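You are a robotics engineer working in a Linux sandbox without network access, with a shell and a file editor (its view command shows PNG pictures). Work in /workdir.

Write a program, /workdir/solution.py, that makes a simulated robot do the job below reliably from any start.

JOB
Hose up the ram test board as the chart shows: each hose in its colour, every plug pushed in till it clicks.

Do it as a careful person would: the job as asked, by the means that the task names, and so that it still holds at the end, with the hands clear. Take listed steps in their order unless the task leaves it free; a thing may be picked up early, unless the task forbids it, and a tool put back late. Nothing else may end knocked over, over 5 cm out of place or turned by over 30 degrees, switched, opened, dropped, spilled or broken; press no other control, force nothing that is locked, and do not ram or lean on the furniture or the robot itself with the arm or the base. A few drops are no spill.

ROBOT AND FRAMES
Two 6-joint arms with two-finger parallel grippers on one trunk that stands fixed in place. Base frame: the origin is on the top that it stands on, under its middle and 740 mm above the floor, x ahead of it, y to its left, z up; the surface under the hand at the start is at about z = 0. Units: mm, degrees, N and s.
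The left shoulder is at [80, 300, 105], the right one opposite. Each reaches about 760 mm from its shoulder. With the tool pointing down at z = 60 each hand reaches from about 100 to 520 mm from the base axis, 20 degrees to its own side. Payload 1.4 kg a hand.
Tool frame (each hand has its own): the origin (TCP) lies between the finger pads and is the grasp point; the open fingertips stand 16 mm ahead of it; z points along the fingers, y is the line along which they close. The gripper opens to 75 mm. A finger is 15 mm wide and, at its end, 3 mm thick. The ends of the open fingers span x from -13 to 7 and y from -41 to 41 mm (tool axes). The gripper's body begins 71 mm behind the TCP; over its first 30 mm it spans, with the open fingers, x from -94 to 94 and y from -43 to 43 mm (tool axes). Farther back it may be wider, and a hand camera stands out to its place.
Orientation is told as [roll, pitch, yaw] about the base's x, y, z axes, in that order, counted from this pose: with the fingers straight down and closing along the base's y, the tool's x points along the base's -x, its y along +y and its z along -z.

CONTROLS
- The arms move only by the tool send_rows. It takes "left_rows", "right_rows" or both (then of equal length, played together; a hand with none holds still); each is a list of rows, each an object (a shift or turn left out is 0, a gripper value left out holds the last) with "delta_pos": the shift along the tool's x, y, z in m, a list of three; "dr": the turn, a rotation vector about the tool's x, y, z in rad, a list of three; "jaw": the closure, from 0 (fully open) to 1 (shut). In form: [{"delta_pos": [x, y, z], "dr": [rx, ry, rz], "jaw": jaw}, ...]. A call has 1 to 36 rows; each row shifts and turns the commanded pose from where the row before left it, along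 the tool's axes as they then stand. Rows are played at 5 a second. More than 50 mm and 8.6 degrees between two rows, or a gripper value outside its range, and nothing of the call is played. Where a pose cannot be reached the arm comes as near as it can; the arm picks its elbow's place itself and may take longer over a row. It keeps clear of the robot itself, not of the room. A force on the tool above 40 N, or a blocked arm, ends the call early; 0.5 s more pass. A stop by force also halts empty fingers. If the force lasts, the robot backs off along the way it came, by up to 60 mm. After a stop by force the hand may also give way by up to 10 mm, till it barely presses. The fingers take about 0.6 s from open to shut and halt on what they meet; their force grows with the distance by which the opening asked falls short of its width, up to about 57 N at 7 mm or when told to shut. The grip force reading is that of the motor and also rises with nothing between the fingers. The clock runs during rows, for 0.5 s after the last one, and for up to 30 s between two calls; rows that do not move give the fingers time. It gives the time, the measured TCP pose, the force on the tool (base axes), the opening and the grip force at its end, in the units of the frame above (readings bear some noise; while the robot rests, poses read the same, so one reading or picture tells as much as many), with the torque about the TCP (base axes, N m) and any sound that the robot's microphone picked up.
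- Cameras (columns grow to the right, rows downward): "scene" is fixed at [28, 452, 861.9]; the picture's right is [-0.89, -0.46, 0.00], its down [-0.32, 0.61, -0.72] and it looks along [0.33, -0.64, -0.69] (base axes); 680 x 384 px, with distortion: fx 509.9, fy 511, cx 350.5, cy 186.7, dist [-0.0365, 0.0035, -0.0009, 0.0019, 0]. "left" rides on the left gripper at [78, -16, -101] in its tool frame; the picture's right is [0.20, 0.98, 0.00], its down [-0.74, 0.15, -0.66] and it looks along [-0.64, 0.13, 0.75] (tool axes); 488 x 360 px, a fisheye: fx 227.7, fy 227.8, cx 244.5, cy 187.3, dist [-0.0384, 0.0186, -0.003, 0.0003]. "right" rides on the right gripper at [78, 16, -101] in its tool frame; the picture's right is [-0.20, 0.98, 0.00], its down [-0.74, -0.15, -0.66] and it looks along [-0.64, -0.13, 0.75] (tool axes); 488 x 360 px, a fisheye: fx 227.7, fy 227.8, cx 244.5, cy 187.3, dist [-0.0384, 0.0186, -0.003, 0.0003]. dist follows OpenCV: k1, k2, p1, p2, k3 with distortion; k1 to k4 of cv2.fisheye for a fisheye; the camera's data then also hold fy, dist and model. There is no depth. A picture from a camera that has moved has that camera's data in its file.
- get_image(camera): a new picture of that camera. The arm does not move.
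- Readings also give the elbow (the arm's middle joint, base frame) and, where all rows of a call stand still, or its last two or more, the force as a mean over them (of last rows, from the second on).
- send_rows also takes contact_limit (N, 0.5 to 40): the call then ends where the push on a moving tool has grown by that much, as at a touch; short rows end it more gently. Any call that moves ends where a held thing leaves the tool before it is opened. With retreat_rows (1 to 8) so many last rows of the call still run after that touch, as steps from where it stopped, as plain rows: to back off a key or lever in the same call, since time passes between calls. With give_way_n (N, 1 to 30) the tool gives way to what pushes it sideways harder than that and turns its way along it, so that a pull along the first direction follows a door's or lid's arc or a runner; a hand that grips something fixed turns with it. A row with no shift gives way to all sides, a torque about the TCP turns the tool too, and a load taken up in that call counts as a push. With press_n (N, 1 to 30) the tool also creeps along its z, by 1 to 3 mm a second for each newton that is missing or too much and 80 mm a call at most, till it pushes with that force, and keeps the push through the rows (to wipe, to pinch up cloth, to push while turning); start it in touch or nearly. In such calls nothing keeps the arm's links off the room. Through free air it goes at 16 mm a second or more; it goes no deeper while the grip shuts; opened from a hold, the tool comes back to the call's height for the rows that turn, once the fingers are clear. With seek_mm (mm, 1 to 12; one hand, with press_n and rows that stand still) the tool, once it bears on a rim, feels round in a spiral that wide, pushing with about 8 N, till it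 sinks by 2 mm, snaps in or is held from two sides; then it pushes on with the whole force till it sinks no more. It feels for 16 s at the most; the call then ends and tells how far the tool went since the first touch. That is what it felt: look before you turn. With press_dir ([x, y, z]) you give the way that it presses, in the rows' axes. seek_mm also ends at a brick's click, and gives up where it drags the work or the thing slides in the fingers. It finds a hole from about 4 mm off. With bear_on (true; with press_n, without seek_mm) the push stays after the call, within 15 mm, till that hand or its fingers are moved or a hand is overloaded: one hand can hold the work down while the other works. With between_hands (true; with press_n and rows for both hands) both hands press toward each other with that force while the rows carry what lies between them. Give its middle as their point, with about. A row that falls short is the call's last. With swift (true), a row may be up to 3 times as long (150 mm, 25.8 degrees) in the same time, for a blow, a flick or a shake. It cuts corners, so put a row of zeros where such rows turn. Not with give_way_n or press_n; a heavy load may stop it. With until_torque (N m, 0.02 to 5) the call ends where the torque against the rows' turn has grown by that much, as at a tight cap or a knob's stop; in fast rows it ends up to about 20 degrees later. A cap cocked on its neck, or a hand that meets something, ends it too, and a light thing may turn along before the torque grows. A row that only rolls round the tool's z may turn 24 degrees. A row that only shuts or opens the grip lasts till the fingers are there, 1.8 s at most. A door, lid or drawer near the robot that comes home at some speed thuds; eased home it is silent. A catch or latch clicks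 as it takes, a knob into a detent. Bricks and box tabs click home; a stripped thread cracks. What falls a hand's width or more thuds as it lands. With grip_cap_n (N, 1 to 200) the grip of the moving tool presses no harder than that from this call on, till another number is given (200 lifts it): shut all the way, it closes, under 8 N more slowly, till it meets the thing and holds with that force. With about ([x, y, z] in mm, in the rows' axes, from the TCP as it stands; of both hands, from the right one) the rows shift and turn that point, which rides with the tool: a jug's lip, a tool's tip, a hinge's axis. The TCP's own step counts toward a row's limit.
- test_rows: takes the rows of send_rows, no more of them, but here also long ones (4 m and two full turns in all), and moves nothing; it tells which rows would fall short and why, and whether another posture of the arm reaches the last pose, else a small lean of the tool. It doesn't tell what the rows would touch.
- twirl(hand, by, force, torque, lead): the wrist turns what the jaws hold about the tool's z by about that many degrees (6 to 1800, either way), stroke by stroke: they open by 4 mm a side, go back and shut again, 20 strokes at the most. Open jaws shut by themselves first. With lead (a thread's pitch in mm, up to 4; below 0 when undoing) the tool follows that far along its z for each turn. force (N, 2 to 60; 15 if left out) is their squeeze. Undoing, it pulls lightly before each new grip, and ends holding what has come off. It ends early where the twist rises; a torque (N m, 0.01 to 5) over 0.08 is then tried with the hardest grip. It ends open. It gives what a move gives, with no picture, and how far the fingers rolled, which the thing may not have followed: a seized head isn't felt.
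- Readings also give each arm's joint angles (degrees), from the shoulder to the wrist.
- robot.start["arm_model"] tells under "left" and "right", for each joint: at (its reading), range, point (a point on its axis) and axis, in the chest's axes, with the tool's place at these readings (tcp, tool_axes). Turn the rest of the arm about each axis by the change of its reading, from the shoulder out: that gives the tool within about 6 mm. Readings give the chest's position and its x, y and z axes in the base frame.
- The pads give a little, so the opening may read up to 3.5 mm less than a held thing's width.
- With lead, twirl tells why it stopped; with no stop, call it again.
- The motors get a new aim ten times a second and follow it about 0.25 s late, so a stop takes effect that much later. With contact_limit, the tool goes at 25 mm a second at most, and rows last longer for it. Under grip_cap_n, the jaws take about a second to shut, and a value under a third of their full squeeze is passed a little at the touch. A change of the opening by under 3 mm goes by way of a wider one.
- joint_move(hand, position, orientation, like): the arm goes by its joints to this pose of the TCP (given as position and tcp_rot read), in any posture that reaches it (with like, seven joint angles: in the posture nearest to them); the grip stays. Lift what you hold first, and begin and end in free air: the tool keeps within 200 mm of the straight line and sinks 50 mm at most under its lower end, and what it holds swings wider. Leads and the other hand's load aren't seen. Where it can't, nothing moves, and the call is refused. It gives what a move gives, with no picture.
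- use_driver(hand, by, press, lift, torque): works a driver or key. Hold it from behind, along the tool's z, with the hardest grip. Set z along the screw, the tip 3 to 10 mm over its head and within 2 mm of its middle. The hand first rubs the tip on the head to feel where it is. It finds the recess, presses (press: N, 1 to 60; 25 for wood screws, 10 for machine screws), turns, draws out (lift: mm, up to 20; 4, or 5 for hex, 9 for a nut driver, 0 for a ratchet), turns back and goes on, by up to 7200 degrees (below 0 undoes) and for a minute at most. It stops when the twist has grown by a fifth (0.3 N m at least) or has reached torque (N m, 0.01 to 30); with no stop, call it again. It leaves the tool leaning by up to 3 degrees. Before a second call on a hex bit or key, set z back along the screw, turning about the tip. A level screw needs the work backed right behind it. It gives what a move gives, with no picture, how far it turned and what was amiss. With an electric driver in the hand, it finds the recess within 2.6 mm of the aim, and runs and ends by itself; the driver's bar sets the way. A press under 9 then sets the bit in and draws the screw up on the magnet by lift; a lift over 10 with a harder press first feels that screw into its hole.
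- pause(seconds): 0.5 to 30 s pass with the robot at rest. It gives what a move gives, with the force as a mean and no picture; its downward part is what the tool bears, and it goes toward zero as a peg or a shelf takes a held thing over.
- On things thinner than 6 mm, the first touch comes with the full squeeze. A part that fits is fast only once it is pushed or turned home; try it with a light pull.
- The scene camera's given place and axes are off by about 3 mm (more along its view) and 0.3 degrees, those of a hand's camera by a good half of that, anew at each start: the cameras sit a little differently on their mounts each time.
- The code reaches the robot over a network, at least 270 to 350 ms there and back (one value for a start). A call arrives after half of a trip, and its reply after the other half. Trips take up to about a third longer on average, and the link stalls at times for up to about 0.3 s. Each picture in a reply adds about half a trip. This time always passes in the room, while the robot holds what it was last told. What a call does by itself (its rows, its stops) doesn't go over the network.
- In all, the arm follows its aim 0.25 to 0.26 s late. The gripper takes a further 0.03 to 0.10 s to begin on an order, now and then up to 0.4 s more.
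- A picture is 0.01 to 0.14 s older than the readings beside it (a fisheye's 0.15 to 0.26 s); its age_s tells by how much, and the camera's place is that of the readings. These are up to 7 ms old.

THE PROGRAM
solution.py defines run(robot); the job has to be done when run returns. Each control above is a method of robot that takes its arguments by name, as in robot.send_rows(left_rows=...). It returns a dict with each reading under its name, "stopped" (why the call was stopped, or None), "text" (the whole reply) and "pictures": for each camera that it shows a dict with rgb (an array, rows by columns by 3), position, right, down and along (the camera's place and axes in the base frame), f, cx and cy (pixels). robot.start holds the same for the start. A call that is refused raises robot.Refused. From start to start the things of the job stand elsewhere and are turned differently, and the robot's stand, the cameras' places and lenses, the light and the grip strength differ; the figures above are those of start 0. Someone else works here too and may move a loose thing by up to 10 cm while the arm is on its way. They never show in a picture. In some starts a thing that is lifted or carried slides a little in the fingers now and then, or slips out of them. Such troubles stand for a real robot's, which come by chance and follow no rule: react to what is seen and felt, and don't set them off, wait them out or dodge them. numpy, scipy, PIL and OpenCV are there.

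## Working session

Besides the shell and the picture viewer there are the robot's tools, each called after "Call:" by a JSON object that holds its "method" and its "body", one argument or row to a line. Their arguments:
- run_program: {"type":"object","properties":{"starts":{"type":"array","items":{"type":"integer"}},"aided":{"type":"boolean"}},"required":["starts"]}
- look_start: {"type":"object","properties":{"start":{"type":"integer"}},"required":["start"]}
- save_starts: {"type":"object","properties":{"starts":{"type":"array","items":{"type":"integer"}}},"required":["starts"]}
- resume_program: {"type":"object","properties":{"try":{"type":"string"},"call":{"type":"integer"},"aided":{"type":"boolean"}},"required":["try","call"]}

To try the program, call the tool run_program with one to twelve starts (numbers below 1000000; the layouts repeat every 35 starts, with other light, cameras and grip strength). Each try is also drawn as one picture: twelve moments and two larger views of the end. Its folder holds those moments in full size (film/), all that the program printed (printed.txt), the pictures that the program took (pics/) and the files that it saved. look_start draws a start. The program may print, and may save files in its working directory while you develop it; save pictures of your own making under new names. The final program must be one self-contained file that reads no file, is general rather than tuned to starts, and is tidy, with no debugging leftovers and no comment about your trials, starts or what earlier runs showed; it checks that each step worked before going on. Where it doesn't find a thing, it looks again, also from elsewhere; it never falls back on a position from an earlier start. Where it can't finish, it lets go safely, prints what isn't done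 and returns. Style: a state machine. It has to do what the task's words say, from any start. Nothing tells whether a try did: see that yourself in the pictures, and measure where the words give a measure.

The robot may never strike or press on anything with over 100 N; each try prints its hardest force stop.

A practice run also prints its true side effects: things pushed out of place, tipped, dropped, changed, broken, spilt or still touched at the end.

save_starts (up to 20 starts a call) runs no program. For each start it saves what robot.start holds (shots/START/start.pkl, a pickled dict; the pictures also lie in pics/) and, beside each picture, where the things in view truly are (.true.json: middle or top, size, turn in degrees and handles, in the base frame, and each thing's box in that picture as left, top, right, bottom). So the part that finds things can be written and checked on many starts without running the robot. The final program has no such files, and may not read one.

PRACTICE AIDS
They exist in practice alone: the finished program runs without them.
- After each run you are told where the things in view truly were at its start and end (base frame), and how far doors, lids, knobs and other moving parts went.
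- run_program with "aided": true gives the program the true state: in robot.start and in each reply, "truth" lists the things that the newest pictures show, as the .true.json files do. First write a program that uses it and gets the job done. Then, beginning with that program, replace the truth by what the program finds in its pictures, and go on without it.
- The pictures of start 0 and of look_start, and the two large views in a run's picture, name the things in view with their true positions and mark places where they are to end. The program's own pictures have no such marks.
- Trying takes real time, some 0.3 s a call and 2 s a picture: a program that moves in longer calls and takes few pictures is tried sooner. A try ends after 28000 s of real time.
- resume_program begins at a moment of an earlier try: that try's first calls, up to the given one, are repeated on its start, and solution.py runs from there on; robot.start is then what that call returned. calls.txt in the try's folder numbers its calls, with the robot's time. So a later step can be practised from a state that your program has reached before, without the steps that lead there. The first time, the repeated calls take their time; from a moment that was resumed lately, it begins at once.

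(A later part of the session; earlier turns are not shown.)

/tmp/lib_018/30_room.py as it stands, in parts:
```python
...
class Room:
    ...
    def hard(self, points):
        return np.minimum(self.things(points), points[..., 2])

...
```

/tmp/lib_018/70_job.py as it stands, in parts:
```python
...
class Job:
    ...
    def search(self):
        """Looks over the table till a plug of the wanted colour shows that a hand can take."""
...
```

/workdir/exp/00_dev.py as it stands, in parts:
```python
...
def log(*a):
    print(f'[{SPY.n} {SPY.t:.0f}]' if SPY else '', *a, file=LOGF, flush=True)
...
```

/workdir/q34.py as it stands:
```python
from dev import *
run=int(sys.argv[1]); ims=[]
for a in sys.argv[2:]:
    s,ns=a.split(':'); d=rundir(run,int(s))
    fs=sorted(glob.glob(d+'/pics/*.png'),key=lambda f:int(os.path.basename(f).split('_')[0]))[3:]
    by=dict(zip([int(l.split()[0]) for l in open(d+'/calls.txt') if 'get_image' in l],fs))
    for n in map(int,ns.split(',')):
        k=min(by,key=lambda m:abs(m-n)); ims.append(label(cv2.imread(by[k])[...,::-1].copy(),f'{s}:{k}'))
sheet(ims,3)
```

```bash
cd /workdir && grep -v -E "exact" runs/018_start70/log.txt | cut -c1-330 | awk -F'[][ ]' '$2>=140 && $2<=225'; grep -v -E "exact" runs/018_start79/log.txt | cut -c1-400 | awk -F'[][ ]' '$2>=230 && $2<=275'
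```

```text
[141 512]   found [212.4   0.7  91.1] off [ -4.5 -11.5   7.5] hd 88 tilt 4 scores [0.9, 0.81] truth blue  [-2.4 -0.7 -1.1] tilt 5 yaw 110.0
[141 512]   held [282.5 143.5 323.4] x_z -0.31 rise 18 drift [13.1  1.6  6.8]
[141 512]   approach cost 2.3 clear 7 bulge 9 slant 61 tight 0.00
[148 538]   take right op 14.6 hd -238 slant 61 at [-6.8  0.   5.9] tipz 81.6 crowd 0.61
[148 538]   twist 113 holder at [282.6 143.7 324.2] rise 18 hd -133
[148 538] STATE plug_first ('blue', 'TAIL2', 'A2') ['left', 'right'] 
[148 538]   wait at [-49.9 -71.1  78.8] axis [-0.1 -0.4  0.9] tension 0.45 hard 3@43 right [ 21.  20. 107.  45. 151.  82.] tcp [ 438. -288.   59.] slack 27; left [ 76.  42.  84. -27. 128. -16.] tcp [ 335. -274.  135.] slack 50; crowd 0.97 hose 0.40 cramp -2.16
[148 538] NO ROUTE from right [ 41.   7. 112.  50.  33. -73.] tcp [219.  -4. 100.] slack 31; left [ 79. -32. 103.  57. 141. -48.] tcp [256. 133. 341.] slack 31; crowd 0.61 hose 0.61 cramp -1.14 
[148 538]    edge 31 right [ 41.   7. 112.  50.  33. -73.] tcp [219.  -4. 100.] slack 31; left [ 79. -32. 103.  57. 141. -48.] tcp [256. 133. 341.] slack 31; crowd 0.61 hose 0.61 cramp -1.14
[148 538]    edge 65 arm -1@42 right [ 22.  -9.  95.  61. 106.  17.] tcp [ 360. -214.  225.] slack 27; arm -1@15 left [ 89.  24.  70.  16. 152. -12.] tcp [ 234. -193.  301.] slack 26; crowd 2.92 hose 1.44 cramp -2.00
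[148 538]    edge 16 right [ 14.  -3.  97.  58. 163.  89.] tcp [ 414. -362.  268.] slack 15; left [ 81.  49.  69. -29. 136. -15.] tcp [ 296. -320.  172.] slack 42; crowd 0.71 hose 0.46 cramp -0.58
[148 538]   SETBACK plug_first there is no free way for the arm line [1654, 1077, 1828, 1072] ['travel', 'route', 'route']
[148 538] STATE plug_first ('blue', 'TAIL2', 'A2') ['left', 'right'] 
[148 538]   wait at [-80.1 -62.3  66.8] axis [-0.  -0.8  0.6] tension 0.56 hard 3@43 right [ 21.  20. 107.  45. 151.  82.] tcp [ 438. -288.   59.] slack 27; left [ 77.  39.  95. -34. 125. -45.] tcp [ 324. -248.  117.] slack 53; crowd 0.71 hose 0.50 cramp -2.16
[148 538]    tight way plug_first 34/60 ends 0.61 0.56 right [ 20.   3.  87.  73. 127.  44.] tcp [ 378. -265.  205.] slack 15; left [ 77.  31. 101. -24. 116. -45.] tcp [ 303. -231.  117.] slack 62; crowd 0.85 hose 0.71 cramp -0.64
[158 604]   PORT TAIL2 right hd -66 slant 61 hover [ 1.  -4.6  6.7] lean [-0.5  3.7] op 13.9  truth [-3.  -2.3  4.3] z 73.0 tilt 3 | hard -2@43 right [ 21.  21. 102.  50. 151.  82.] tcp [ 447. -282.   74.] slack 27; crowd 1.17 hose 0.48 cramp -2.16
[159 613]    felt 9 [-0.1 -4.5 -1.5] lean [-0.3  3.6] op 13.5 
[161 618]    push 14 [ 1.4 -4.  -1.2] lean [-1.4  2.8] op 13.4  truth [-3.1 -2.6  4.2] z 65.0 tilt 3
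[163 626]    push 18 [ 2.6 -3.2 -1.2] lean [-1.9  2.3] op 13.3  truth [-2.8 -2.6  4.2] z 65.0 tilt 2
[168 638]   PORT TAIL2 right hd -66 slant 61 hover [-0.7 -2.3  9.1] lean [-0.3  2. ] op 13.3  truth [-1.9 -2.6  3.9] z 75.0 tilt 2 | hard 1@43 right [ 21.  21. 103.  50. 151.  83.] tcp [ 444. -283.   74.] slack 27; crowd 0.90 hose 0.48 cramp -2.15
[170 655]    felt 11 [-0.5 -4.5 -1.6] lean [-0.4  2.9] op 13.3 
[172 660]    push 14 [ 0.5 -5.  -1.1] lean [-1.6  1.8] op 13.3  truth [-3.5 -1.7  4.2] z 65.0 tilt 1
[174 669]    push 18 [ 0.6 -5.8 -1.3] lean [-1.9  2. ] op 13.3  truth [-3.  -2.3  4.3] z 65.0 tilt 1
[179 681]   PORT TAIL2 right hd -66 slant 61 hover [-4.5 -2.7  7.5] lean [7.1 1.7] op 13.3  truth [-1.3 -3.   4.7] z 74.0 tilt 9 | right [ 19.  19. 101.  51. 144.  80.] tcp [ 443. -284.   76.] slack 34; crowd 0.53 hose 0.53 cramp -2.22
[181 698]    felt 13 [-3.8 -4.2 -1.8] lean [6.6 2.8] op 13.2 
[183 703]    push 14 [-3.1 -4.6 -1.6] lean [6.3 1.1] op 13.2  truth [-2.8 -1.8  4.7] z 65.0 tilt 8
[185 711]    push 18 [-2.5 -6.4 -1.4] lean [5.8 1.3] op 13.2  truth [-3.1 -2.3  4.5] z 65.0 tilt 7
[190 724]   PORT TAIL2 right hd -66 slant 61 hover [ 3.7 -2.7  7.6] lean [-7.4  2.6] op 13.2  truth [-1.9 -3.3  3.6] z 73.0 tilt 6 | hard -5@43 right [ 23.  23. 104.  49. 158.  86.] tcp [ 445. -283.   72.] slack 20; crowd 1.49 hose 0.44 cramp -1.26
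[192 740]    felt 13 [ 2.6  0.2 -2.8] lean [-7.2  1.7] op 13.2 
[194 745]    push 14 [ 1.9  0.7 -7.3] lean [-6.3  2.1] op 13.2  truth [-1.1 -2.9  3.4] z 58.0 tilt 5
[195 754]    push 18 [  1.9   0.3 -10.3] lean [-5.5  1.1] op 13.2 snap
[197 758] STATE plug_second ('blue', 'TAIL2', 'A2') ['left'] TAIL2
[204 785]   PORT A2 left hd -66 slant 64 hover [ 0.2 -0.7  7.6] lean [0.4 0.5] op 13.1  truth [-2.8 -5.   3.4] z 75.0 tilt 4 | left [69. 54. 58.  5. 93.  2.] tcp [ 330. -330.   82.] slack 38; crowd 0.11 hose 0.00 cramp -3.45
[205 794]    felt 9 [ 0.9 -1.  -3.2] lean [0.5 0.3] op 13.1 
[207 798]    push 14 [ 2.8 -1.7 -2.2] lean [-0.1  0.2] op 13.1  truth [-2.6 -5.2  3.2] z 65.0 tilt 4
[208 798]    REFUSED send_rows row 1 steps farther than a row can; nothing moved
[208 798]   SETBACK plug_second row 1 steps farther than a row can; nothing moved line [1667, 1622, 1609, 1915, 916, 903, 1963, 956, 1795, 67, 53] ['push_in', 'clicks', 'push', 'push', 'bear', 'play', 'play', 'call', 'call', '_answer']
[208 798] STATE plug_second ('blue', 'TAIL2', 'A2') ['left'] TAIL2
[215 823]   PORT A2 left hd -71 slant 64 hover [-0.4 -1.2  0.6] lean [1.  0.5] op 13.1  truth [-2.  -4.7  1.4] z 66.0 tilt 5 | left [67. 53. 58.  5. 87. -1.] tcp [ 331. -329.   84.] slack 38; crowd 0.06 hose 0.04 cramp -3.49
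[216 831]    felt 9 [ 3.5  0.8 -5. ] lean [0.  0.2] op 13.1 
[217 836]    push 14 [  3.7   2.1 -10.5] lean [-0.1  0.1] op 13.1 snap
[219 840] PLAN ['TAIL1', 'OUT', 'NOSE1'] ['left TAIL1 hd -75 c 0.7', 'right A1 hd -35 c 0.1']
[219 840] STATE pick ('blue', 'TAIL1', 'A1') [] 
[220 850]   inspect right [ 172.5 -584.5    7.5] hd 5
[224 862]   found [ 174.5 -585.1    9.2] off [ 1.9 -0.6  1.7] hd 5 tilt 92 scores [0.95, 0.95] truth blue  [-2.5  0.1 -1.2] tilt 91 yaw -87.0
[234 884]   take left op 15.1 hd 1 slant 61 at [-4.5  0.   9.8] tipz -2.2 crowd 0.88
[236 891] STATE hand_over ('black', 'OUT', 'P') ['left'] 
[239 911]   inspect right [ 292.1 -225.5   95.4] hd 0
[245 930]   found [ 348.4 -208.7  105.4] off [56.3 16.8 10. ] hd 87 tilt 6 scores [0.86, 0.76] truth black [-1.4  3.7  0.6] tilt 4 yaw -159.0
[245 930]   held [292.3 -87.4 272.2] x_z -0.23 rise 77 drift [-15.3  57.2   9.4]
[245 930]   approach cost 0.4 clear 7 bulge 7 slant 61 tight 0.00
[248 946]    call send_rows  {'right hand out of reach, approached as far as the arm can': 'row 13 (row 13: joint 3 at its end (1 is at the shoulder); short by 9.0 mm and 1.0 degrees)'}
[248 946]    CUT hard 14@43 right [ 30. -42. 175. -33. 111.  -6.] tcp [ 321. -213.   99.] slack -0; crowd 1.27 hose 0.42 cramp 1.27 path [[29.0, -47.0, 149.0, 20.0, 107.0, 4.0], [30.0, -50.0, 165.0, -6.0, 110.0, -2.0], [29.0, -43.0, 175.0, -32.0, 109.0, -7.0], [29.0, -44.0, 175.0, -34.0, 109.0, -8.0]] other [ 57.1  14.7  55.5  64.6  70.6 -22.5] F [0.6, 1.6, 0.4]
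[248 946]   take right op 40.0 hd 11 
[248 946]   SETBACK hand_over a move was cut short line [1585, 1897, 1462, 876, 870, 1963, 968] ['take', 'take', 'settle', 'move', 'play', 'play']
[248 946] STATE hand_over ('black', 'OUT', 'P') ['left'] 
[249 950]    sync right [-0.1  0.   0.   0.2 -0.1  0. ] 4.4
[252 968]   inspect right [ 327.9 -217.6   67.9] hd 0
[260 988]   lost; truth [([320, -84, 269], -148, 21), ([376, -200, 76], -161, 4)]
[260 988]   SETBACK hand_over the black plug is not where it was expected line [1576, 1883, 1443] ['inspect', 'inspect']
[260 988] STATE hand_over ('black', 'OUT', 'P') ['left'] 
[263 1005]   inspect right [ 370.4 -268.    88.5] hd 0
[267 1016]   found [ 439.2 -248.8   98.1] off [68.8 19.2  9.6] hd 141 tilt 8 scores [0.87, 0.75] truth black [-1.2  1.8  1.9] tilt 4 yaw -169.0
[267 1016]   held [ 385.1 -129.1  265.5] x_z -0.20 rise 72 drift [-23.   69.4  10.6]
[267 1016]   approach cost 0.4 clear 14 bulge 5 slant 61 tight 0.00
[274 1041]   take right op 13.1 hd -9 slant 62 at [-2.4  0.   7. ] tipz 93.5 crowd 0.63
[274 1041]   twist 12 holder at [ 384.4 -129.8  265.1] rise 72 hd -122
[274 1041] STATE plug_first ('black', 'OUT', 'P') ['left', 'right'] 
[274 1041]   wait at [120.9  76.1 122.3] axis [ 0.  -0.3  0.9] tension 0.00 hard 11@15 soft 2@29 right [ 70.  34.  87.  40. 150.  69.] tcp [323.  86.  65.] slack 28; left [ 14.  15.  77.  66.  53. -62.] tcp [460. 138. 189.] slack 22; crowd 0.46 hose 0.00 cramp -1.50
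```

```bash
cd /workdir && grep -E "exact|found|take|held" runs/018_start79/log.txt | cut -c1-200 | awk -F'[][ ]' '$2>=240 && $2<=275'; echo; grep -v PORT runs/018_start98/log.txt | cut -c1-220 | awk -F'[][ ]' '$2>=160 && $2<=215 || $2>=376'; python3 q34.py 18 98:166,169,171,180,384,387,389,118,122
```

```text
[245 930]   found [ 348.4 -208.7  105.4] off [56.3 16.8 10. ] hd 87 tilt 6 scores [0.86, 0.76] truth black [-1.4  3.7  0.6] tilt 4 yaw -159.0
[245 930]   held [292.3 -87.4 272.2] x_z -0.23 rise 77 drift [-15.3  57.2   9.4]
[247 941]   exact [2.6 1.4 1.1] 22.6 [0.84, 0.69, 0.91, 0.91]
[248 946]   take right op 40.0 hd 11 
[248 946]   SETBACK hand_over a move was cut short line [1585, 1897, 1462, 876, 870, 1963, 968] ['take', 'take', 'settle', 'move', 'play', 'play']
[267 1016]   found [ 439.2 -248.8   98.1] off [68.8 19.2  9.6] hd 141 tilt 8 scores [0.87, 0.75] truth black [-1.2  1.8  1.9] tilt 4 yaw -169.0
[267 1016]   held [ 385.1 -129.1  265.5] x_z -0.20 rise 72 drift [-23.   69.4  10.6]
[269 1025]   exact [ 0.5  0.2 -0.4] 0.4 [0.85, 0.75, 1.04, 1.04]
[274 1041]   take right op 13.1 hd -9 slant 62 at [-2.4  0.   7. ] tipz 93.5 crowd 0.63

[160 621]    call send_rows  {'left hand out of reach, approached as far as the arm can': 'row 10 (row 10: the arm would meet the other arm; short by 6.0 mm and 1.0 degrees)', 'heard': 'pop'}
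[160 621]    CUT left [ 84.  19.  65.  39.  94. -21.] tcp [ 147. -218.  274.] slack 45; crowd 0.90 hose 0.46 cramp -2.96 path [[77.0, 33.0, 68.0, 24.0, 85.0, -0.0], [84.0, 20.0, 65.0, 38.0, 95.0, -23.0], [88.0, 11.0, 63.
[160 621]   SETBACK unplug a move was cut short line [1730, 1511, 1087, 1963, 968] ['hoist', 'travel', 'play', 'play']
[160 621] STATE hand_over ('orange', 'NOSE1', 'B1') ['left'] 
[161 621]    REFUSED joint_move it found no way there; nothing moved
[161 621]    sync left [0. 0. 0. 0. 0. 0.] 0.0
[165 650]   inspect right [229.9  85.1  98. ] hd 0
[169 666]   found [173.9  38.7 140.1] off [-56.  -46.4  42.1] hd 49 tilt 36 scores [0.89, 0.9] truth orang [-1.9  0.3  0.9] tilt 30 yaw 48.0
[169 666]   held [163.7 -43.4 348.1] x_z -0.15 rise 7 drift [-80.3  27.8  46.6]
[169 666]   approach cost 1.0 clear 16 bulge 67 slant 61 tight 0.02
[171 672]   exact [0.2 0.4 1.1] 1.6 [0.81, 0.83, 0.43, 0.43]
[171 672]   take right op 45.0 hd -263 
[171 672]   SETBACK hand_over the orange plug has moved line [1585, 1897, 1458] ['take', 'take']
[171 672] STATE hand_over ('orange', 'NOSE1', 'B1') ['left'] 
[174 694]   inspect right [231.9  94.8  82.1] hd 0
[178 708]   found [176.1  47.7 125.1] off [-55.8 -47.1  43. ] hd 53 tilt 37 scores [0.85, 0.84] truth orang [-1.1  0.3  0.9] tilt 30 yaw 50.0
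[178 708]   held [167.9 -35.  330.4] x_z -0.15 rise 9 drift [-80.9  27.8  47.4]
[178 708]   approach cost 1.0 clear 17 bulge 72 slant 61 tight 0.09
[180 714]   exact [ 0.9 -0.5 -0. ] 2.0 [0.83, 0.82, 0.86, 0.86]
[186 731]   take right op 40.1 hd -259 
[186 731]   SETBACK hand_over the fingers did not shut on the plug alone line [1585, 1897, 1469] ['take', 'take']
[186 731] STATE hand_over ('orange', 'NOSE1', 'B1') ['left'] 
[189 751]   inspect right [305.6  81.6  86.6] hd 0
[193 767]   found [235.2  62.8 129.9] off [-70.4 -18.8  43.2] hd 27 tilt 37 scores [0.84, 0.88] truth orang [-1.2  0.2  2.1] tilt 31 yaw 26.0
[193 767]   held [192.6  -7.1 339.6] x_z -0.17 rise 7 drift [-80.7  27.1  46.5]
[193 767]   approach cost 1.0 clear 17 bulge 73 slant 61 tight 0.00
[195 772]   exact [ 0.5 -0.9  0.3] 1.9 [0.83, 0.86, 0.88, 0.88]
[201 789]   take right op 40.3 hd 71 
[201 789]   SETBACK hand_over the fingers did not shut on the plug alone line [1585, 1897, 1469] ['take', 'take']
[201 789] STATE hand_over ('orange', 'NOSE1', 'B1') ['left'] 
[204 808]   inspect right [245.6  52.6 108.4] hd 0
[208 822]   found [177.5  86.9 180.3] off [-68.1  34.3  71.9] hd -1 tilt 34 scores [0.83, 0.64] truth orang [-1.5 -2.9  1.7] tilt 29 yaw 11.0
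[208 822]   held [ 99.7  25.5 324.1] x_z -0.34 rise 37 drift [-74.   45.7  74.8]
[208 822]   approach cost 1.5 clear 16 bulge 45 slant 61 tight 0.00
[210 828]   exact [ 0.5 -1.8 -0.3] 2.6 [0.8, 0.6, 0.9, 0.9]
[215 844]   take right op 14.8 hd 60 slant 61 at [-5.5  0.   7.6] tipz 173.7 crowd 0.48
[215 844]   twist 153 holder at [ 99.3  25.4 324.7] rise 37 hd 28
[215 844] STATE plug_first ('orange', 'NOSE1', 'B1') ['left', 'right'] 
[215 844]   wait at [132.4  49.9 121.1] axis [-0.  -0.3  1. ] tension 0.00 hard 6@43 right [ 67. -12. 146.   1. 137.  36.] tcp [282. -64.  61.] slack 29; hard 10@0 left [ 37.  16.  78.  51.  75. -29.] tcp [409.  11. 184.
[376 1483] PLAN ['TAIL1', 'TAIL2', 'NOSE2'] ['right TAIL1 hd 75 c 6.0', 'left A1 hd -15 c 3.5']
[376 1483] STATE hand_over ('blue', 'TAIL1', 'A1') ['left'] 
[376 1483]    tight way hand_over 18/45 ends 0.54 0.00 right [118. -34. 113.  74. 135. -42.] tcp [ 118. -104.  260.] slack 14; crowd 0.76 hose 0.76 cramp -0.51
[383 1534]   inspect right [290.5  77.  139.3] hd 0
[387 1547]   found [274.6  -2.6 222.1] off [-15.8 -79.6  82.8] hd -180 tilt 43 scores [0.77, 0.74] truth blue  [ -6.6 -14.4   4.9] tilt 40 yaw 21.0
[387 1547]   held [159.    9.2 366.7] x_z -0.41 rise 29 drift [-35.1 -71.4  88.4]
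[387 1547]   approach cost 0.7 clear 8 bulge 51 slant 55 tight 0.23
[389 1552]   exact [-0.7 -0.6 -2. ] 6.5 [0.6, 0.65, 0.84, 0.84]
[396 1572]   take right op 40.3 hd -225 
[396 1572]   SETBACK hand_over the fingers did not shut on the plug alone line [1585, 1897, 1469] ['take', 'take']
[396 1572] STATE hand_over ('blue', 'TAIL1', 'A1') ['left'] 
[399 1592]   inspect right [306.1  93.7 157.2] hd 0
[403 1605]   found [267.5  -8.9 248.9] off [ -38.6 -102.6   91.7] hd 137 tilt 42 scores [0.85, 0.7] truth blue  [-3.5 -1.1  1.1] tilt 43 yaw 1.0
[403 1605]   held [168.9  35.9 371.9] x_z -0.27 rise 37 drift [-66.2 -95.3  96.5]
[403 1605]   approach cost 5.7 clear 9 bulge 51 slant 61 tight 0.55
[405 1614]   exact [ 0.5  0.2 -0.3] 1.8 [0.85, 0.68, 0.27, 0.27]
[405 1614]   take right op 45.2 hd 15 
[405 1614]   SETBACK hand_over the blue plug has moved line [1585, 1897, 1458] ['take', 'take']
[405 1614] STATE hand_over ('blue', 'TAIL1', 'A1') ['left'] 
[408 1636]   inspect right [325.9  72.4 150.3] hd 0
[416 1662]   lost; truth [([98, -154, 12], -166, 60), ([191, 38, 358], 56, 37), ([232, -38, 243], -41, 43), ([363, -235, 12], -38, 60)]
[416 1662]   SETBACK hand_over the blue plug is not where it was expected line [1576, 1883, 1443] ['inspect', 'inspect']
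[416 1662] STATE hand_over ('blue', 'TAIL1', 'A1') ['left'] 
[419 1682]   inspect right [239.4  99.7  77. ] hd 0
[423 1700]   found [285.8  75.4 147.3] off [ 46.4 -24.2  70.3] hd -109 tilt 39 scores [0.8, 0.9] truth blue  [-2.8 -0.4  1.7] tilt 37 yaw 119.0
[423 1700]   held [159.7 -16.1 334.3] x_z -0.20 rise 2 drift [ 20.7 -47.7  76. ]
[423 1700]   approach cost 3.7 clear 14 bulge 68 slant 55 tight 0.54
[426 1715]   exact [-0.4 -0.4  0.1] 5.1 [0.72, 0.92, 0.37, 0.37]
[426 1715]   take right op 45.2 hd -251 
[426 1715]   SETBACK hand_over the blue plug has moved line [1585, 1897, 1458] ['take', 'take']
[426 1715] STATE hand_over ('blue', 'TAIL1', 'A1') ['left'] 
[431 1750]   inspect right [237.2  73.   97.7] hd 0
[435 1764]   found [223.4 120.4 134.9] off [-13.8  47.4  37.2] hd 55 tilt 37 scores [0.85, 0.8] truth blue  [-3.4 -2.4  2.1] tilt 37 yaw -102.0
[435 1764]   held [270.4 218.9 297.2] x_z -0.14 rise 47 drift [-32.  -27.4  40.4]
[435 1764]   approach cost 6.5 clear 9 bulge 47 slant 61 tight 0.37
[437 1774]   exact [-0.6 -0.5  0.2] 0.3 [0.81, 0.79, 0.93, 0.93]
[444 1794]   take right op 39.9 hd 89 
[444 1794]   SETBACK hand_over the fingers did not shut on the plug alone line [1585, 1897, 1469] ['take', 'take']
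[444 1794] STATE hand_over ('blue', 'TAIL1', 'A1') ['left'] 
[447 1814]   inspect right [270.   96.2  82. ] hd 0
[451 1828]   found [286.6 136.8 108.2] off [16.6 40.6 26.2] hd 36 tilt 33 scores [0.87, 0.9] truth blue  [-2.6 -0.8  2.8] tilt 35 yaw -122.0
[451 1828]   held [354.7 218.8 310.1] x_z -0.10 rise 23 drift [-32.4 -12.   29.9]
[451 1828]   approach cost 3.6 clear 2 bulge 34 slant 61 tight 0.12
[453 1837]   exact [ 0.5  0.5 -0.4] 0.3 [0.84, 0.9, 0.92, 0.92]
[458 1853]   take right op 13.3 hd -264 slant 61 at [-4.7  0.   8.5] tipz 102.7 crowd 0.10
[458 1853]   twist 0 holder at [354.7 218.8 309.3] rise 23 hd -142
[458 1853] STATE let_go ('blue', 'TAIL1', 'A1') ['left', 'right'] 
[462 1869] PLAN ['TAIL1', 'TAIL2', 'NOSE2'] ['right TAIL1 hd 75 c 6.0', 'left A1 hd -15 c 3.5']
[462 1869] STATE hand_over ('blue', 'TAIL1', 'A1') ['right'] 
[465 1890]   inspect left [312.6 116.6 106.6] hd 0
[468 1903] END left 3 real 3746 cpu 247
```

View /workdir/view/a.png

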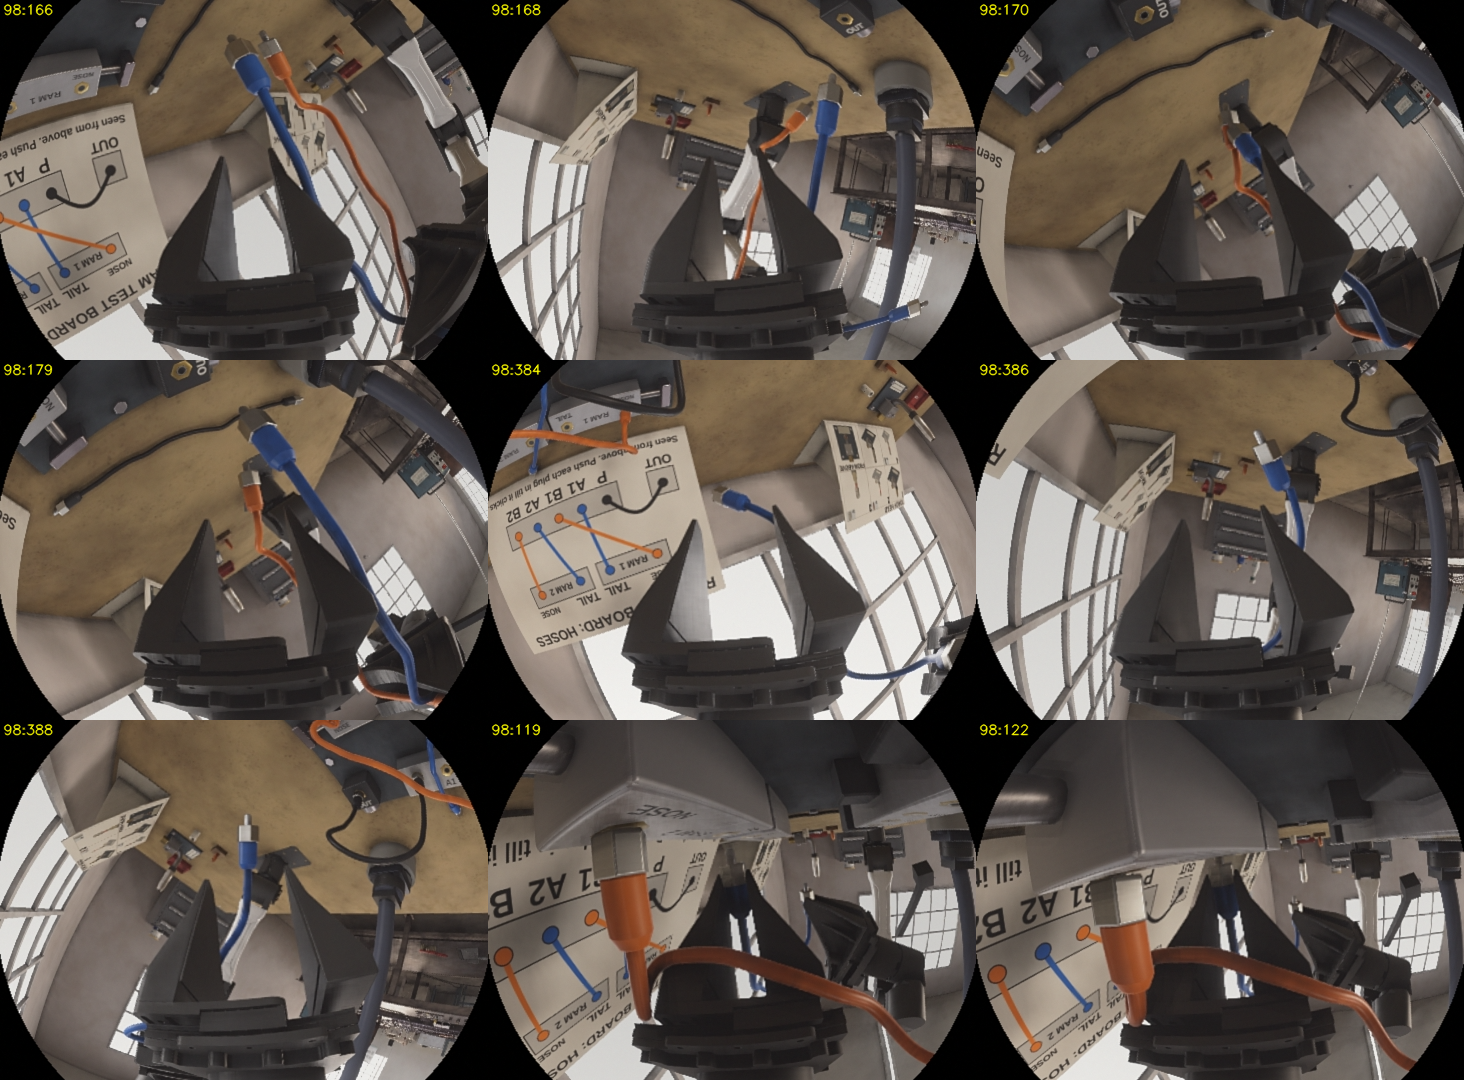

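```bash
cd /workdir && cat > st.py <<'E'
import re,glob,sys,collections
run=sys.argv[1]
for d in sorted(glob.glob(f'/workdir/runs/{run}_start*')):
    L=open(d+'/log.txt').read().split('\n'); out=[]; cur=None
    for l in L:
        m=re.search(r'PORT (\w+) (\w+) hd (-?\d+) slant (\d+) hover \[(.*?)\]',l)
        if m:
            soft=re.search(r'soft (-?\d+)@(\d+)',l); hard=re.search(r'hard (-?\d+)@(\d+)',l)
            if cur and cur[0]==m[1] and not cur[3]: cur[2]+='|'
            else: cur=[m[1],f'{m[2][0]}{m[3]}'+(f' s{soft[1]}@{soft[2]}' if soft and int(soft[1])<-8 else '')+(f' h{hard[1]}@{hard[2]}' if hard and int(hard[1])<6 else ''),'',False]; out.append(cur)
        m=re.search(r'push (\d+)',l)
        if m: cur[2]+='.' if m[1]=='14' else ':'; cur[3]='snap' in l
    print(d.split('_')[-1],'; '.join(f'{a} {b} {c}' for a,b,c,_ in out))
print()
for d in sorted(glob.glob(f'/workdir/runs/{run}_start*')):
    L=open(d+'/log.txt').read().split('\n'); out=[]; st=''
    for l in L:
        m=re.search(r'STATE (\w+)',l)
        if m: prev,st=st,m[1]
        if st=='hand_over':
            m=re.search(r'found .* tilt (\d+) yaw',l)
            if m: out.append(('LG' if prev=='let_go' else '')+'t'+m[1])
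            m=re.search(r'clear (-?\d+) bulge (\d+)',l)
            if m: out[-1]+=f' b{m[2]}'
            m=re.search(r'exact \[.*?\] ([\d.]+)',l)
            if m and float(m[1])>7: out[-1]+=f' R{m[1]}'
            if 'SETBACK' in l: out.append('X')
    print(d.split('_')[-1],'; '.join(out))
E
python3 st.py 018; grep -h "tight way" runs/018_*/log.txt | cut -c1-230
```

```text
start70 NOSE2 r50 .; B2 r25 .:|.; TAIL2 r-66 h-2@43 .:|.:|.:|.:; A2 l-66 .|.; TAIL1 l-75 .; A1 r-35 .; P r-30 .; OUT l-90 .; B1 r-30 s-14@10 .; NOSE1 l-100 .
start72 TAIL2 l-75 .; A2 r15 .; TAIL1 l-75 .; A1 r-5 .; NOSE2 r85 .:|.; B2 l10 .; P r-15 .:; OUT l-75 .; B1 r0 .; NOSE1 l-85 .
start74 NOSE2 r85 .:|.:|.:|.; B2 l-5 .; TAIL2 l-75 .:|.; A2 r-30 .; TAIL1 l-75 .; A1 r-20 .; P r-15 .; OUT l-85 .; B1 r-0 .; NOSE1 l-100 .
start75 TAIL2 l-75 .; A2 r20 .; TAIL1 l-75 .; A1 r-5 .; NOSE2 r90 .:|.:|.:|.; B2 l10 .; P r-10 .; OUT l-70 .; B1 r-5 .; NOSE1 l-90 .
start76 NOSE2 r55 .; B2 l-70 .; TAIL2 l-75 .; A2 r-40 .; TAIL1 l-73 .:|.; A1 r-25 .; P r-25 .; OUT l-90 .; B1 r-26 s-9@10 .; NOSE1 l-105 .
start77 OUT l-110 .; P r121 .; TAIL2 r75 .; A2 l-40 .; TAIL1 l-115 .; A1 r10 .; NOSE2 r65 .; B2 l-80 s-25@36 h-1@8 .; B1 r97 s-43@39 .:|.:|.:; NOSE1 l-95 .
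start78 NOSE2 r55 .; B2 l-55 .; TAIL2 r75 s-43@39 .; A2 l-70 .; TAIL1 l-75 .; A1 r-5 .; NOSE1 r-30 .; B1 l-25 .; OUT l-120 .; P r5 .
start79 NOSE2 r95 .; B2 l5 .; TAIL2 l-75 .; A2 r-20 .; TAIL1 l-75 .; A1 r-0 .; P r-10 .; OUT l-75 .; B1 r-5 .; NOSE1 l-85 .
start83 TAIL2 l-75 .; A2 r15 .:; TAIL1 l-75 .; A1 r-10 .; NOSE2 r95 .:|.:|.:|.; B2 l10 .; P r-10 .; OUT l-75 .; B1 r0 
start86 NOSE2 r65 .; B2 l-30 .; TAIL2 l-75 .; A2 r-20 .; TAIL1 l-75 .; A1 r0 .; P l-64 .; OUT r-5 .:; B1 r-10 
start98 NOSE2 r55 .; B2 l-75 .; TAIL2 r75 s-46@39 .:; A2 l-66 .; NOSE1 r10 .; B1 l-34 .:|.:|.; OUT l-120 .:|.; P r10 .
start99 NOSE2 r85 .; B2 l-70 .; TAIL2 l-75 .; A2 r15 .; OUT l-100 .; P r45 .; TAIL1 l-74 .; A1 r35 .; B1 r25 s-16@29 .; NOSE1 l-100 .

start70 t5 b5; t5 b9; t5 b18; t4 b11; t3 b8
start72 t6 b12; t3 b8; LGt4 b10; t5 b8; t6 b26 R8.4; t5 b6
start74 t6 b7; t4 b7; t5 b12; LGt16 b9; t7 b4; t4 b8; LGt16 b28
start75 t5 b10; t2 b14; LGt17 b21; t3 b6; t7 b67; LGt7 b19; t5 b4; LGt6 b29; X; t4 b4
start76 t5 b4; t4 b16; t5 b10; LGt16 b27; t4 b32; t5 b8
start77 t6 b9; t3 b12; LGt11 b18 R7.1; t7 b12; LGt11 b3; t4 b8; LGt4 b12; t5 b6; LGt11 b4
start78 t4 b5; t4 b10; t3 b20; LGt27 b26; t4 b3; t4 b22
start79 t6 b3; t4 b11; t5 b3; LGt8 b6; t4 b7 R22.6; X; X; t4 b5; t4 b8
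start83 t7 b11; X; X; X; X; X; X; t4 b6; LGt2 b18; t6 b10; t6 b2; t10 b14; LGt17 b12
start86 t4 b13; t6 b13; t5 b6; t5 b14 R8.5; t8 b40; LGt5 b13 R9.5
start98 t5 b1; t3 b13; t30 b67; X; t30 b72; X; t31 b73; X; t29 b45; t4 b23; t3 b17; LGt40 b51; X; t43 b51; X; X; t37 b68; X; t37 b47; X; t35 b34
start99 t5 b4; LGt3 b10; t6 b2; t5 b10; LGt8 b9; t4 b11; LGt35 b47; t35 b46 R10.1; t3 b10; LGt11 b15
[148 538]    tight way plug_first 34/60 ends 0.61 0.56 right [ 20.   3.  87.  73. 127.  44.] tcp [ 378. -265.  205.] slack 15; left [ 77.  31. 101. -24. 116. -45.] tcp [ 303. -231.  117.] slack 62; crowd 0.85 hose 0.71 cramp -0.64
[329 1345]    tight way plug_second 14/45 ends 0.36 0.28 left [ 29.  -2.  85.  55.  85. -78.] tcp [424. 127. 274.] slack 33; crowd 0.56 hose 0.56 cramp -2.41
[123 477]    tight way hand_over 23/60 ends 0.05 0.00 right [ 72. -24.  98.  47. 131.  74.] tcp [242. -20. 350.] slack 41; crowd 0.95 hose -0.00 cramp -2.48
[376 1483]    tight way hand_over 18/45 ends 0.54 0.00 right [118. -34. 113.  74. 135. -42.] tcp [ 118. -104.  260.] slack 14; crowd 0.76 hose 0.76 cramp -0.51
[206 822]    tight way hand_over 22/45 ends 0.19 0.30 right [ 11. -36. 132.  79. 115.  81.] tcp [ 196. -307.  111.] slack 9; crowd 0.59 hose 0.59 cramp 0.28
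[298 1246]    tight way hand_over 6/30 ends 0.79 0.00 right [104. -35. 122.  78. 111. -68.] tcp [ 122. -130.  182.] slack 10; crowd 0.98 hose 0.98 cramp -0.01
```

```bash
cd /workdir && for s in 72 74 75 83 79 99; do grep -A22 -B1 -m1 "PORT NOSE2" runs/018_start$s/log.txt | awk '/STATE/{exit}{print}' | cut -c1-215; echo; done
```

```text
[198 780]   wait at [174.3 -43.3  72.3] axis [-0.   0.4  0.9] tension 0.10 hard 8@15 right [ 12.  25. 106.  18.  31. -55.] tcp [439. -91.  60.] slack 29; left [ 10.  17. 102.  21.  34. -68.] tcp [489. 103. 130.] sla
[207 817]   PORT NOSE2 right hd 85 slant 64 hover [-0.2 -0.1  8.5] lean [0.2 0.1] op 14.9  truth [-2.3 -0.3  1.5] z 72.0 tilt 4 | right [ 12.  24. 103.  22.  31. -55.] tcp [441. -90.  77.] slack 29; crowd 0.01 hose 
[208 826]    felt 9 [ 0.6 -2.1  0.5] lean [-0.3  0.7] op 14.9 
[210 831]    push 14 [ 1.8 -2.8  1.7] lean [-1.4  0.1] op 14.9  truth [-3.5 -0.6  1.3] z 65.0 tilt 3
[212 839]    push 18 [ 1.8 -3.   1.7] lean [-1.2  0.5] op 14.9  truth [-2.6 -0.4  1.4] z 65.0 tilt 4
[216 848]   PORT NOSE2 right hd 85 slant 64 hover [ 0.3 -0.6  8.1] lean [ 0.1 -0.1] op 14.9  truth [-1.7 -0.7  0.9] z 71.0 tilt 5 | right [ 12.  24. 103.  22.  31. -55.] tcp [441. -90.  78.] slack 29; crowd 0.00 hos
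[218 864]    felt 11 [ 2.5  0.3 -1. ] lean [-0.3  0.4] op 14.9 
[219 869]    push 14 [ 2.8  0.3 -7.5] lean [-0.2 -0.2] op 14.9 snap

[69 233]   wait at [161.2  86.7  66.3] axis [-0.1 -0.2  1. ] tension 0.03 hard 7@0 right [ -2.  26.  99.  50.  29. -84.] tcp [ 438. -191.   60.] slack 27; left [ 39.   3. 113.  17.  73.  -4.] tcp [368.  -4. 126.] sl
[75 249]   PORT NOSE2 right hd 85 slant 61 hover [-0.6 -0.7  7.2] lean [ 0.3 -0. ] op 13.1  truth [-3.4  0.9  3.8] z 73.0 tilt 4 | right [ -2.  25.  97.  53.  29. -84.] tcp [ 439. -191.   77.] slack 27; crowd 0.00 h
[76 258]    felt 9 [-1.3 -2.3 -1.5] lean [0.6 0.4] op 13.1 
[78 263]    push 14 [-0.4 -2.6 -0.8] lean [-0.7 -0.5] op 13.1  truth [-5.  -0.1  3.8] z 65.0 tilt 3
[80 271]    push 18 [-0.8 -3.8 -1. ] lean [-0.1  0.5] op 13.1  truth [-3.8  0.8  4. ] z 65.0 tilt 4
[85 283]   PORT NOSE2 right hd 85 slant 61 hover [0.  0.4 5.8] lean [ 0.3 -0.5] op 13.1  truth [-4.1  0.1  4.2] z 72.0 tilt 4 | right [ -2.  25.  97.  53.  29. -84.] tcp [ 438. -191.   76.] slack 27; crowd 0.00 hose
[87 300]    felt 11 [-0.5 -0.2 -1.2] lean [0.5 0.2] op 13.1 
[89 305]    push 14 [ 0.3 -0.1 -0.9] lean [-0.6  0.1] op 13.1  truth [-5.   0.2  3.9] z 65.0 tilt 3
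[91 313]    push 18 [-0.1 -1.2 -0.8] lean [0.3 0.9] op 13.1  truth [-3.8  0.1  3.8] z 65.0 tilt 4
[95 322]   PORT NOSE2 right hd 85 slant 61 hover [-3.   0.2  7.4] lean [ 7.3 -0.3] op 13.1  truth [-4.6  0.1  3.8] z 73.0 tilt 11 | right [  0.  24.  95.  54.  37. -81.] tcp [ 439. -191.   77.] slack 34; crowd 0.00 
[97 339]    felt 13 [-4.3 -0.5 -1.7] lean [ 7.7 -0.1] op 13.1 
[99 344]    push 14 [-3.2 -0.4 -0.9] lean [ 6.9 -0.3] op 13.1  truth [-5.2 -0.4  3.1] z 64.0 tilt 11
[101 352]    push 18 [-4.1 -1.4 -1. ] lean [7.4 0.7] op 13.1  truth [-3.4  0.3  4.1] z 65.0 tilt 11
[106 365]   PORT NOSE2 right hd 85 slant 61 hover [ 2.9 -1.9  8.9] lean [-6.5  0.3] op 13.1  truth [-3.3  1.1  3.2] z 74.0 tilt 3 | right [ -4.  27.  99.  52.  22. -88.] tcp [ 439. -191.   71.] slack 20; crowd 0.04 
[108 382]    felt 13 [ 5.  -0.5 -3.3] lean [-6.6  0.1] op 13.1 
[109 386]    push 14 [ 5.1 -1.2 -9.6] lean [-6.3 -0.4] op 13.1 snap

[201 753]   wait at [ 73.  190.6  52.6] axis [-0.3 -0.3  0.9] tension 0.06 hard 9@0 right [ 13.  23. 104.  31.  31. -65.] tcp [441. -91.  62.] slack 29; left [ 73.  10. 101.  54. 131.  50.] tcp [249. -11. 114.] slac
[210 783]   PORT NOSE2 right hd 90 slant 61 hover [-0.4  0.8  6.2] lean [ 0.2 -0.1] op 15.0  truth [-2.   1.   1.8] z 70.0 tilt 4 | right [ 13.  22. 102.  35.  31. -65.] tcp [441. -92.  78.] slack 29; crowd 0.01 hos
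[211 791]    felt 9 [ 0.3 -0.8  1.2] lean [-0.3  0.5] op 15.0 
[213 796]    push 14 [ 1.7 -0.9  1.6] lean [-1.   0.2] op 15.0  truth [-4.6  0.6  1.4] z 65.0 tilt 3
[215 804]    push 18 [ 2.1 -2.5  1.1] lean [-0.5  1.3] op 15.0  truth [-3.2  0.7  1.9] z 65.0 tilt 4
[220 816]   PORT NOSE2 right hd 90 slant 61 hover [-0.2  0.8  6.4] lean [ 0.1 -0.1] op 15.0  truth [-3.2  0.9  1.6] z 70.0 tilt 4 | right [ 13.  22. 102.  35.  31. -65.] tcp [441. -92.  79.] slack 29; crowd 0.01 hos
[222 833]    felt 11 [ 0.1 -0.5  0.9] lean [0.  0.2] op 15.0 
[224 838]    push 14 [ 0.6 -0.6  1.2] lean [-1.1 -0.1] op 15.0  truth [-4.5 -0.7  1.8] z 65.0 tilt 3
[226 846]    push 18 [ 1.7 -1.5  0.7] lean [-0.1  0.9] op 15.0  truth [-4.  -0.2  2.3] z 65.0 tilt 5
[229 851]   PORT NOSE2 right hd 90 slant 61 hover [-3.3  0.5  7.5] lean [ 7.1 -0.2] op 15.0  truth [-3.6  0.3  1.7] z 71.0 tilt 11 | right [ 15.  22.  98.  40.  39. -65.] tcp [441. -91.  79.] slack 37; crowd 0.00 ho
[231 868]    felt 13 [-2.  -2.  -0.3] lean [6.7 0.5] op 15.0 
[233 873]    push 14 [ 1.2 -1.9  0.3] lean [5.9 0.4] op 15.0  truth [-4.7 -0.5  1.8] z 64.0 tilt 11
[235 881]    push 18 [ 0.4 -2.7  0.3] lean [6.1 1. ] op 15.0  truth [-4.   0.   1.8] z 64.0 tilt 12
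[240 893]   PORT NOSE2 right hd 90 slant 61 hover [ 2.7 -0.5  7.8] lean [-6.8  0.2] op 15.0  truth [-2.5  1.2  1.3] z 71.0 tilt 2 | right [ 11.  22. 106.  27.  24. -63.] tcp [442. -92.  78.] slack 22; crowd 0.05 hos
[242 910]    felt 13 [ 4.7 -0.2 -1.1] lean [-7.1 -0.1] op 15.0 
[243 915]    push 14 [ 4.9 -0.3 -7.3] lean [-6.6 -0.3] op 15.0 snap

[265 1128]   wait at [ 86.  172.4  70.3] axis [-0.1 -0.3  1. ] tension 0.04 hard 9@0 right [ 13.  26.  98.  42.  30. -75.] tcp [441. -91.  61.] slack 28; left [ 53. -12. 124.  22.  82.   5.] tcp [262.  -2. 132.] sla
[273 1156]   PORT NOSE2 right hd 95 slant 61 hover [ 0.1 -0.6  6.4] lean [ 0.4 -0.3] op 13.0  truth [-3.8  1.4  3.6] z 72.0 tilt 4 | right [ 13.  25.  96.  46.  30. -75.] tcp [440. -90.  78.] slack 28; crowd 0.00 ho
[274 1165]    felt 9 [-1.7 -0.  -1.9] lean [ 0.5 -0.2] op 13.0 
[276 1170]    push 14 [-1.  -1.  -1.3] lean [-0.6  0. ] op 13.0  truth [-4.5  0.9  4.3] z 65.0 tilt 3
[278 1179]    push 18 [-2.3 -1.6 -1.6] lean [0.2 0.7] op 13.0  truth [-3.4  1.2  4.6] z 65.0 tilt 4
[283 1190]   PORT NOSE2 right hd 95 slant 61 hover [-1.   0.6  6.7] lean [ 0.2 -0.5] op 13.0  truth [-3.7  0.4  4.3] z 73.0 tilt 4 | right [ 13.  25.  96.  45.  30. -74.] tcp [440. -89.  78.] slack 28; crowd 0.00 ho
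[285 1207]    felt 11 [-1.3  0.5 -2.1] lean [ 0.4 -0.4] op 13.0 
[287 1212]    push 14 [-1.2  0.3 -1.8] lean [-0.3 -0. ] op 13.0  truth [-4.3  0.6  4.8] z 65.0 tilt 4
[289 1221]    push 18 [-2.3  0.7 -1.7] lean [0.1 0.5] op 13.0  truth [-3.2  0.9  4.7] z 65.0 tilt 4
[294 1233]   PORT NOSE2 right hd 95 slant 61 hover [-3.   1.8  7.7] lean [ 7.2 -0.5] op 13.0  truth [-3.   1.1  4.5] z 74.0 tilt 11 | right [ 15.  25.  93.  49.  37. -73.] tcp [439. -88.  80.] slack 35; crowd 0.00 h
[296 1249]    felt 13 [-4.3  1.1 -3. ] lean [ 7.7 -0.4] op 13.0 
[298 1254]    push 14 [-3.   0.  -1.4] lean [6.7 0.2] op 13.0  truth [-4.1 -0.3  4.6] z 65.0 tilt 11
[300 1263]    push 18 [-3.8 -0.4 -2.6] lean [7.4 0.5] op 13.0  truth [-3.5  1.   4.8] z 64.0 tilt 11
[305 1275]   PORT NOSE2 right hd 95 slant 61 hover [2.9 1.4 4.7] lean [-6.7 -0.5] op 13.0  truth [-3.8  1.5  3.5] z 70.0 tilt 3 | right [ 11.  26. 100.  41.  23. -75.] tcp [438. -89.  76.] slack 21; crowd 0.00 hose 
[307 1292]    felt 13 [ 4.4 -2.  -3.3] lean [-6.7  0.7] op 13.0 
[308 1296]    push 14 [ 4.5 -1.9 -9.8] lean [-6.1  0.1] op 13.0 snap

[66 219]   wait at [154.6  28.4  58.4] axis [-0.1 -0.   1. ] tension 0.00 hard 8@0 right [ 11.  32.  92.  43.  27. -76.] tcp [440. -89.  60.] slack 25; left [ 46.  -9. 129.   7. 114.   9.] tcp [391.  73. 120.] slack
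[73 238]   PORT NOSE2 right hd 95 slant 64 hover [ 0.2 -0.2  6.4] lean [ 0.3 -0.1] op 15.0  truth [-1.4  0.6  3.6] z 72.0 tilt 3 | right [ 11.  31.  91.  46.  27. -76.] tcp [440. -88.  76.] slack 25; crowd 0.00 hose
[74 247]    felt 9 [ 1.8 -0.9 -3.5] lean [0.2 0.7] op 15.0 
[75 252]    push 14 [  2.8  -0.7 -10. ] lean [-0.2  0.3] op 15.0 snap

[99 370]   wait at [142.9 -33.6  65. ] axis [-0.5 -0.2  0.9] tension 0.00 hard 10@0 right [ 14. -14. 140.  28.  39. -59.] tcp [ 289. -135.   63.] slack 35; left [ 47.  11.  96.  41.  89. -17.] tcp [336.   5. 126.] s
[106 390]   PORT NOSE2 right hd 85 slant 55 hover [-0.2  0.8  8. ] lean [ 0.6 -0.6] op 14.9  truth [-1.2  0.4  2. ] z 72.0 tilt 1 | right [ 15. -15. 137.  31.  40. -58.] tcp [ 290. -132.   80.] slack 38; crowd 0.00 
[107 398]    felt 9 [-1.2 -1.2 -2.2] lean [ 0.8 -0.1] op 14.9 
[108 403]    push 14 [-1.5 -1.8 -8.3] lean [ 0.7 -0.5] op 14.9 snap
```

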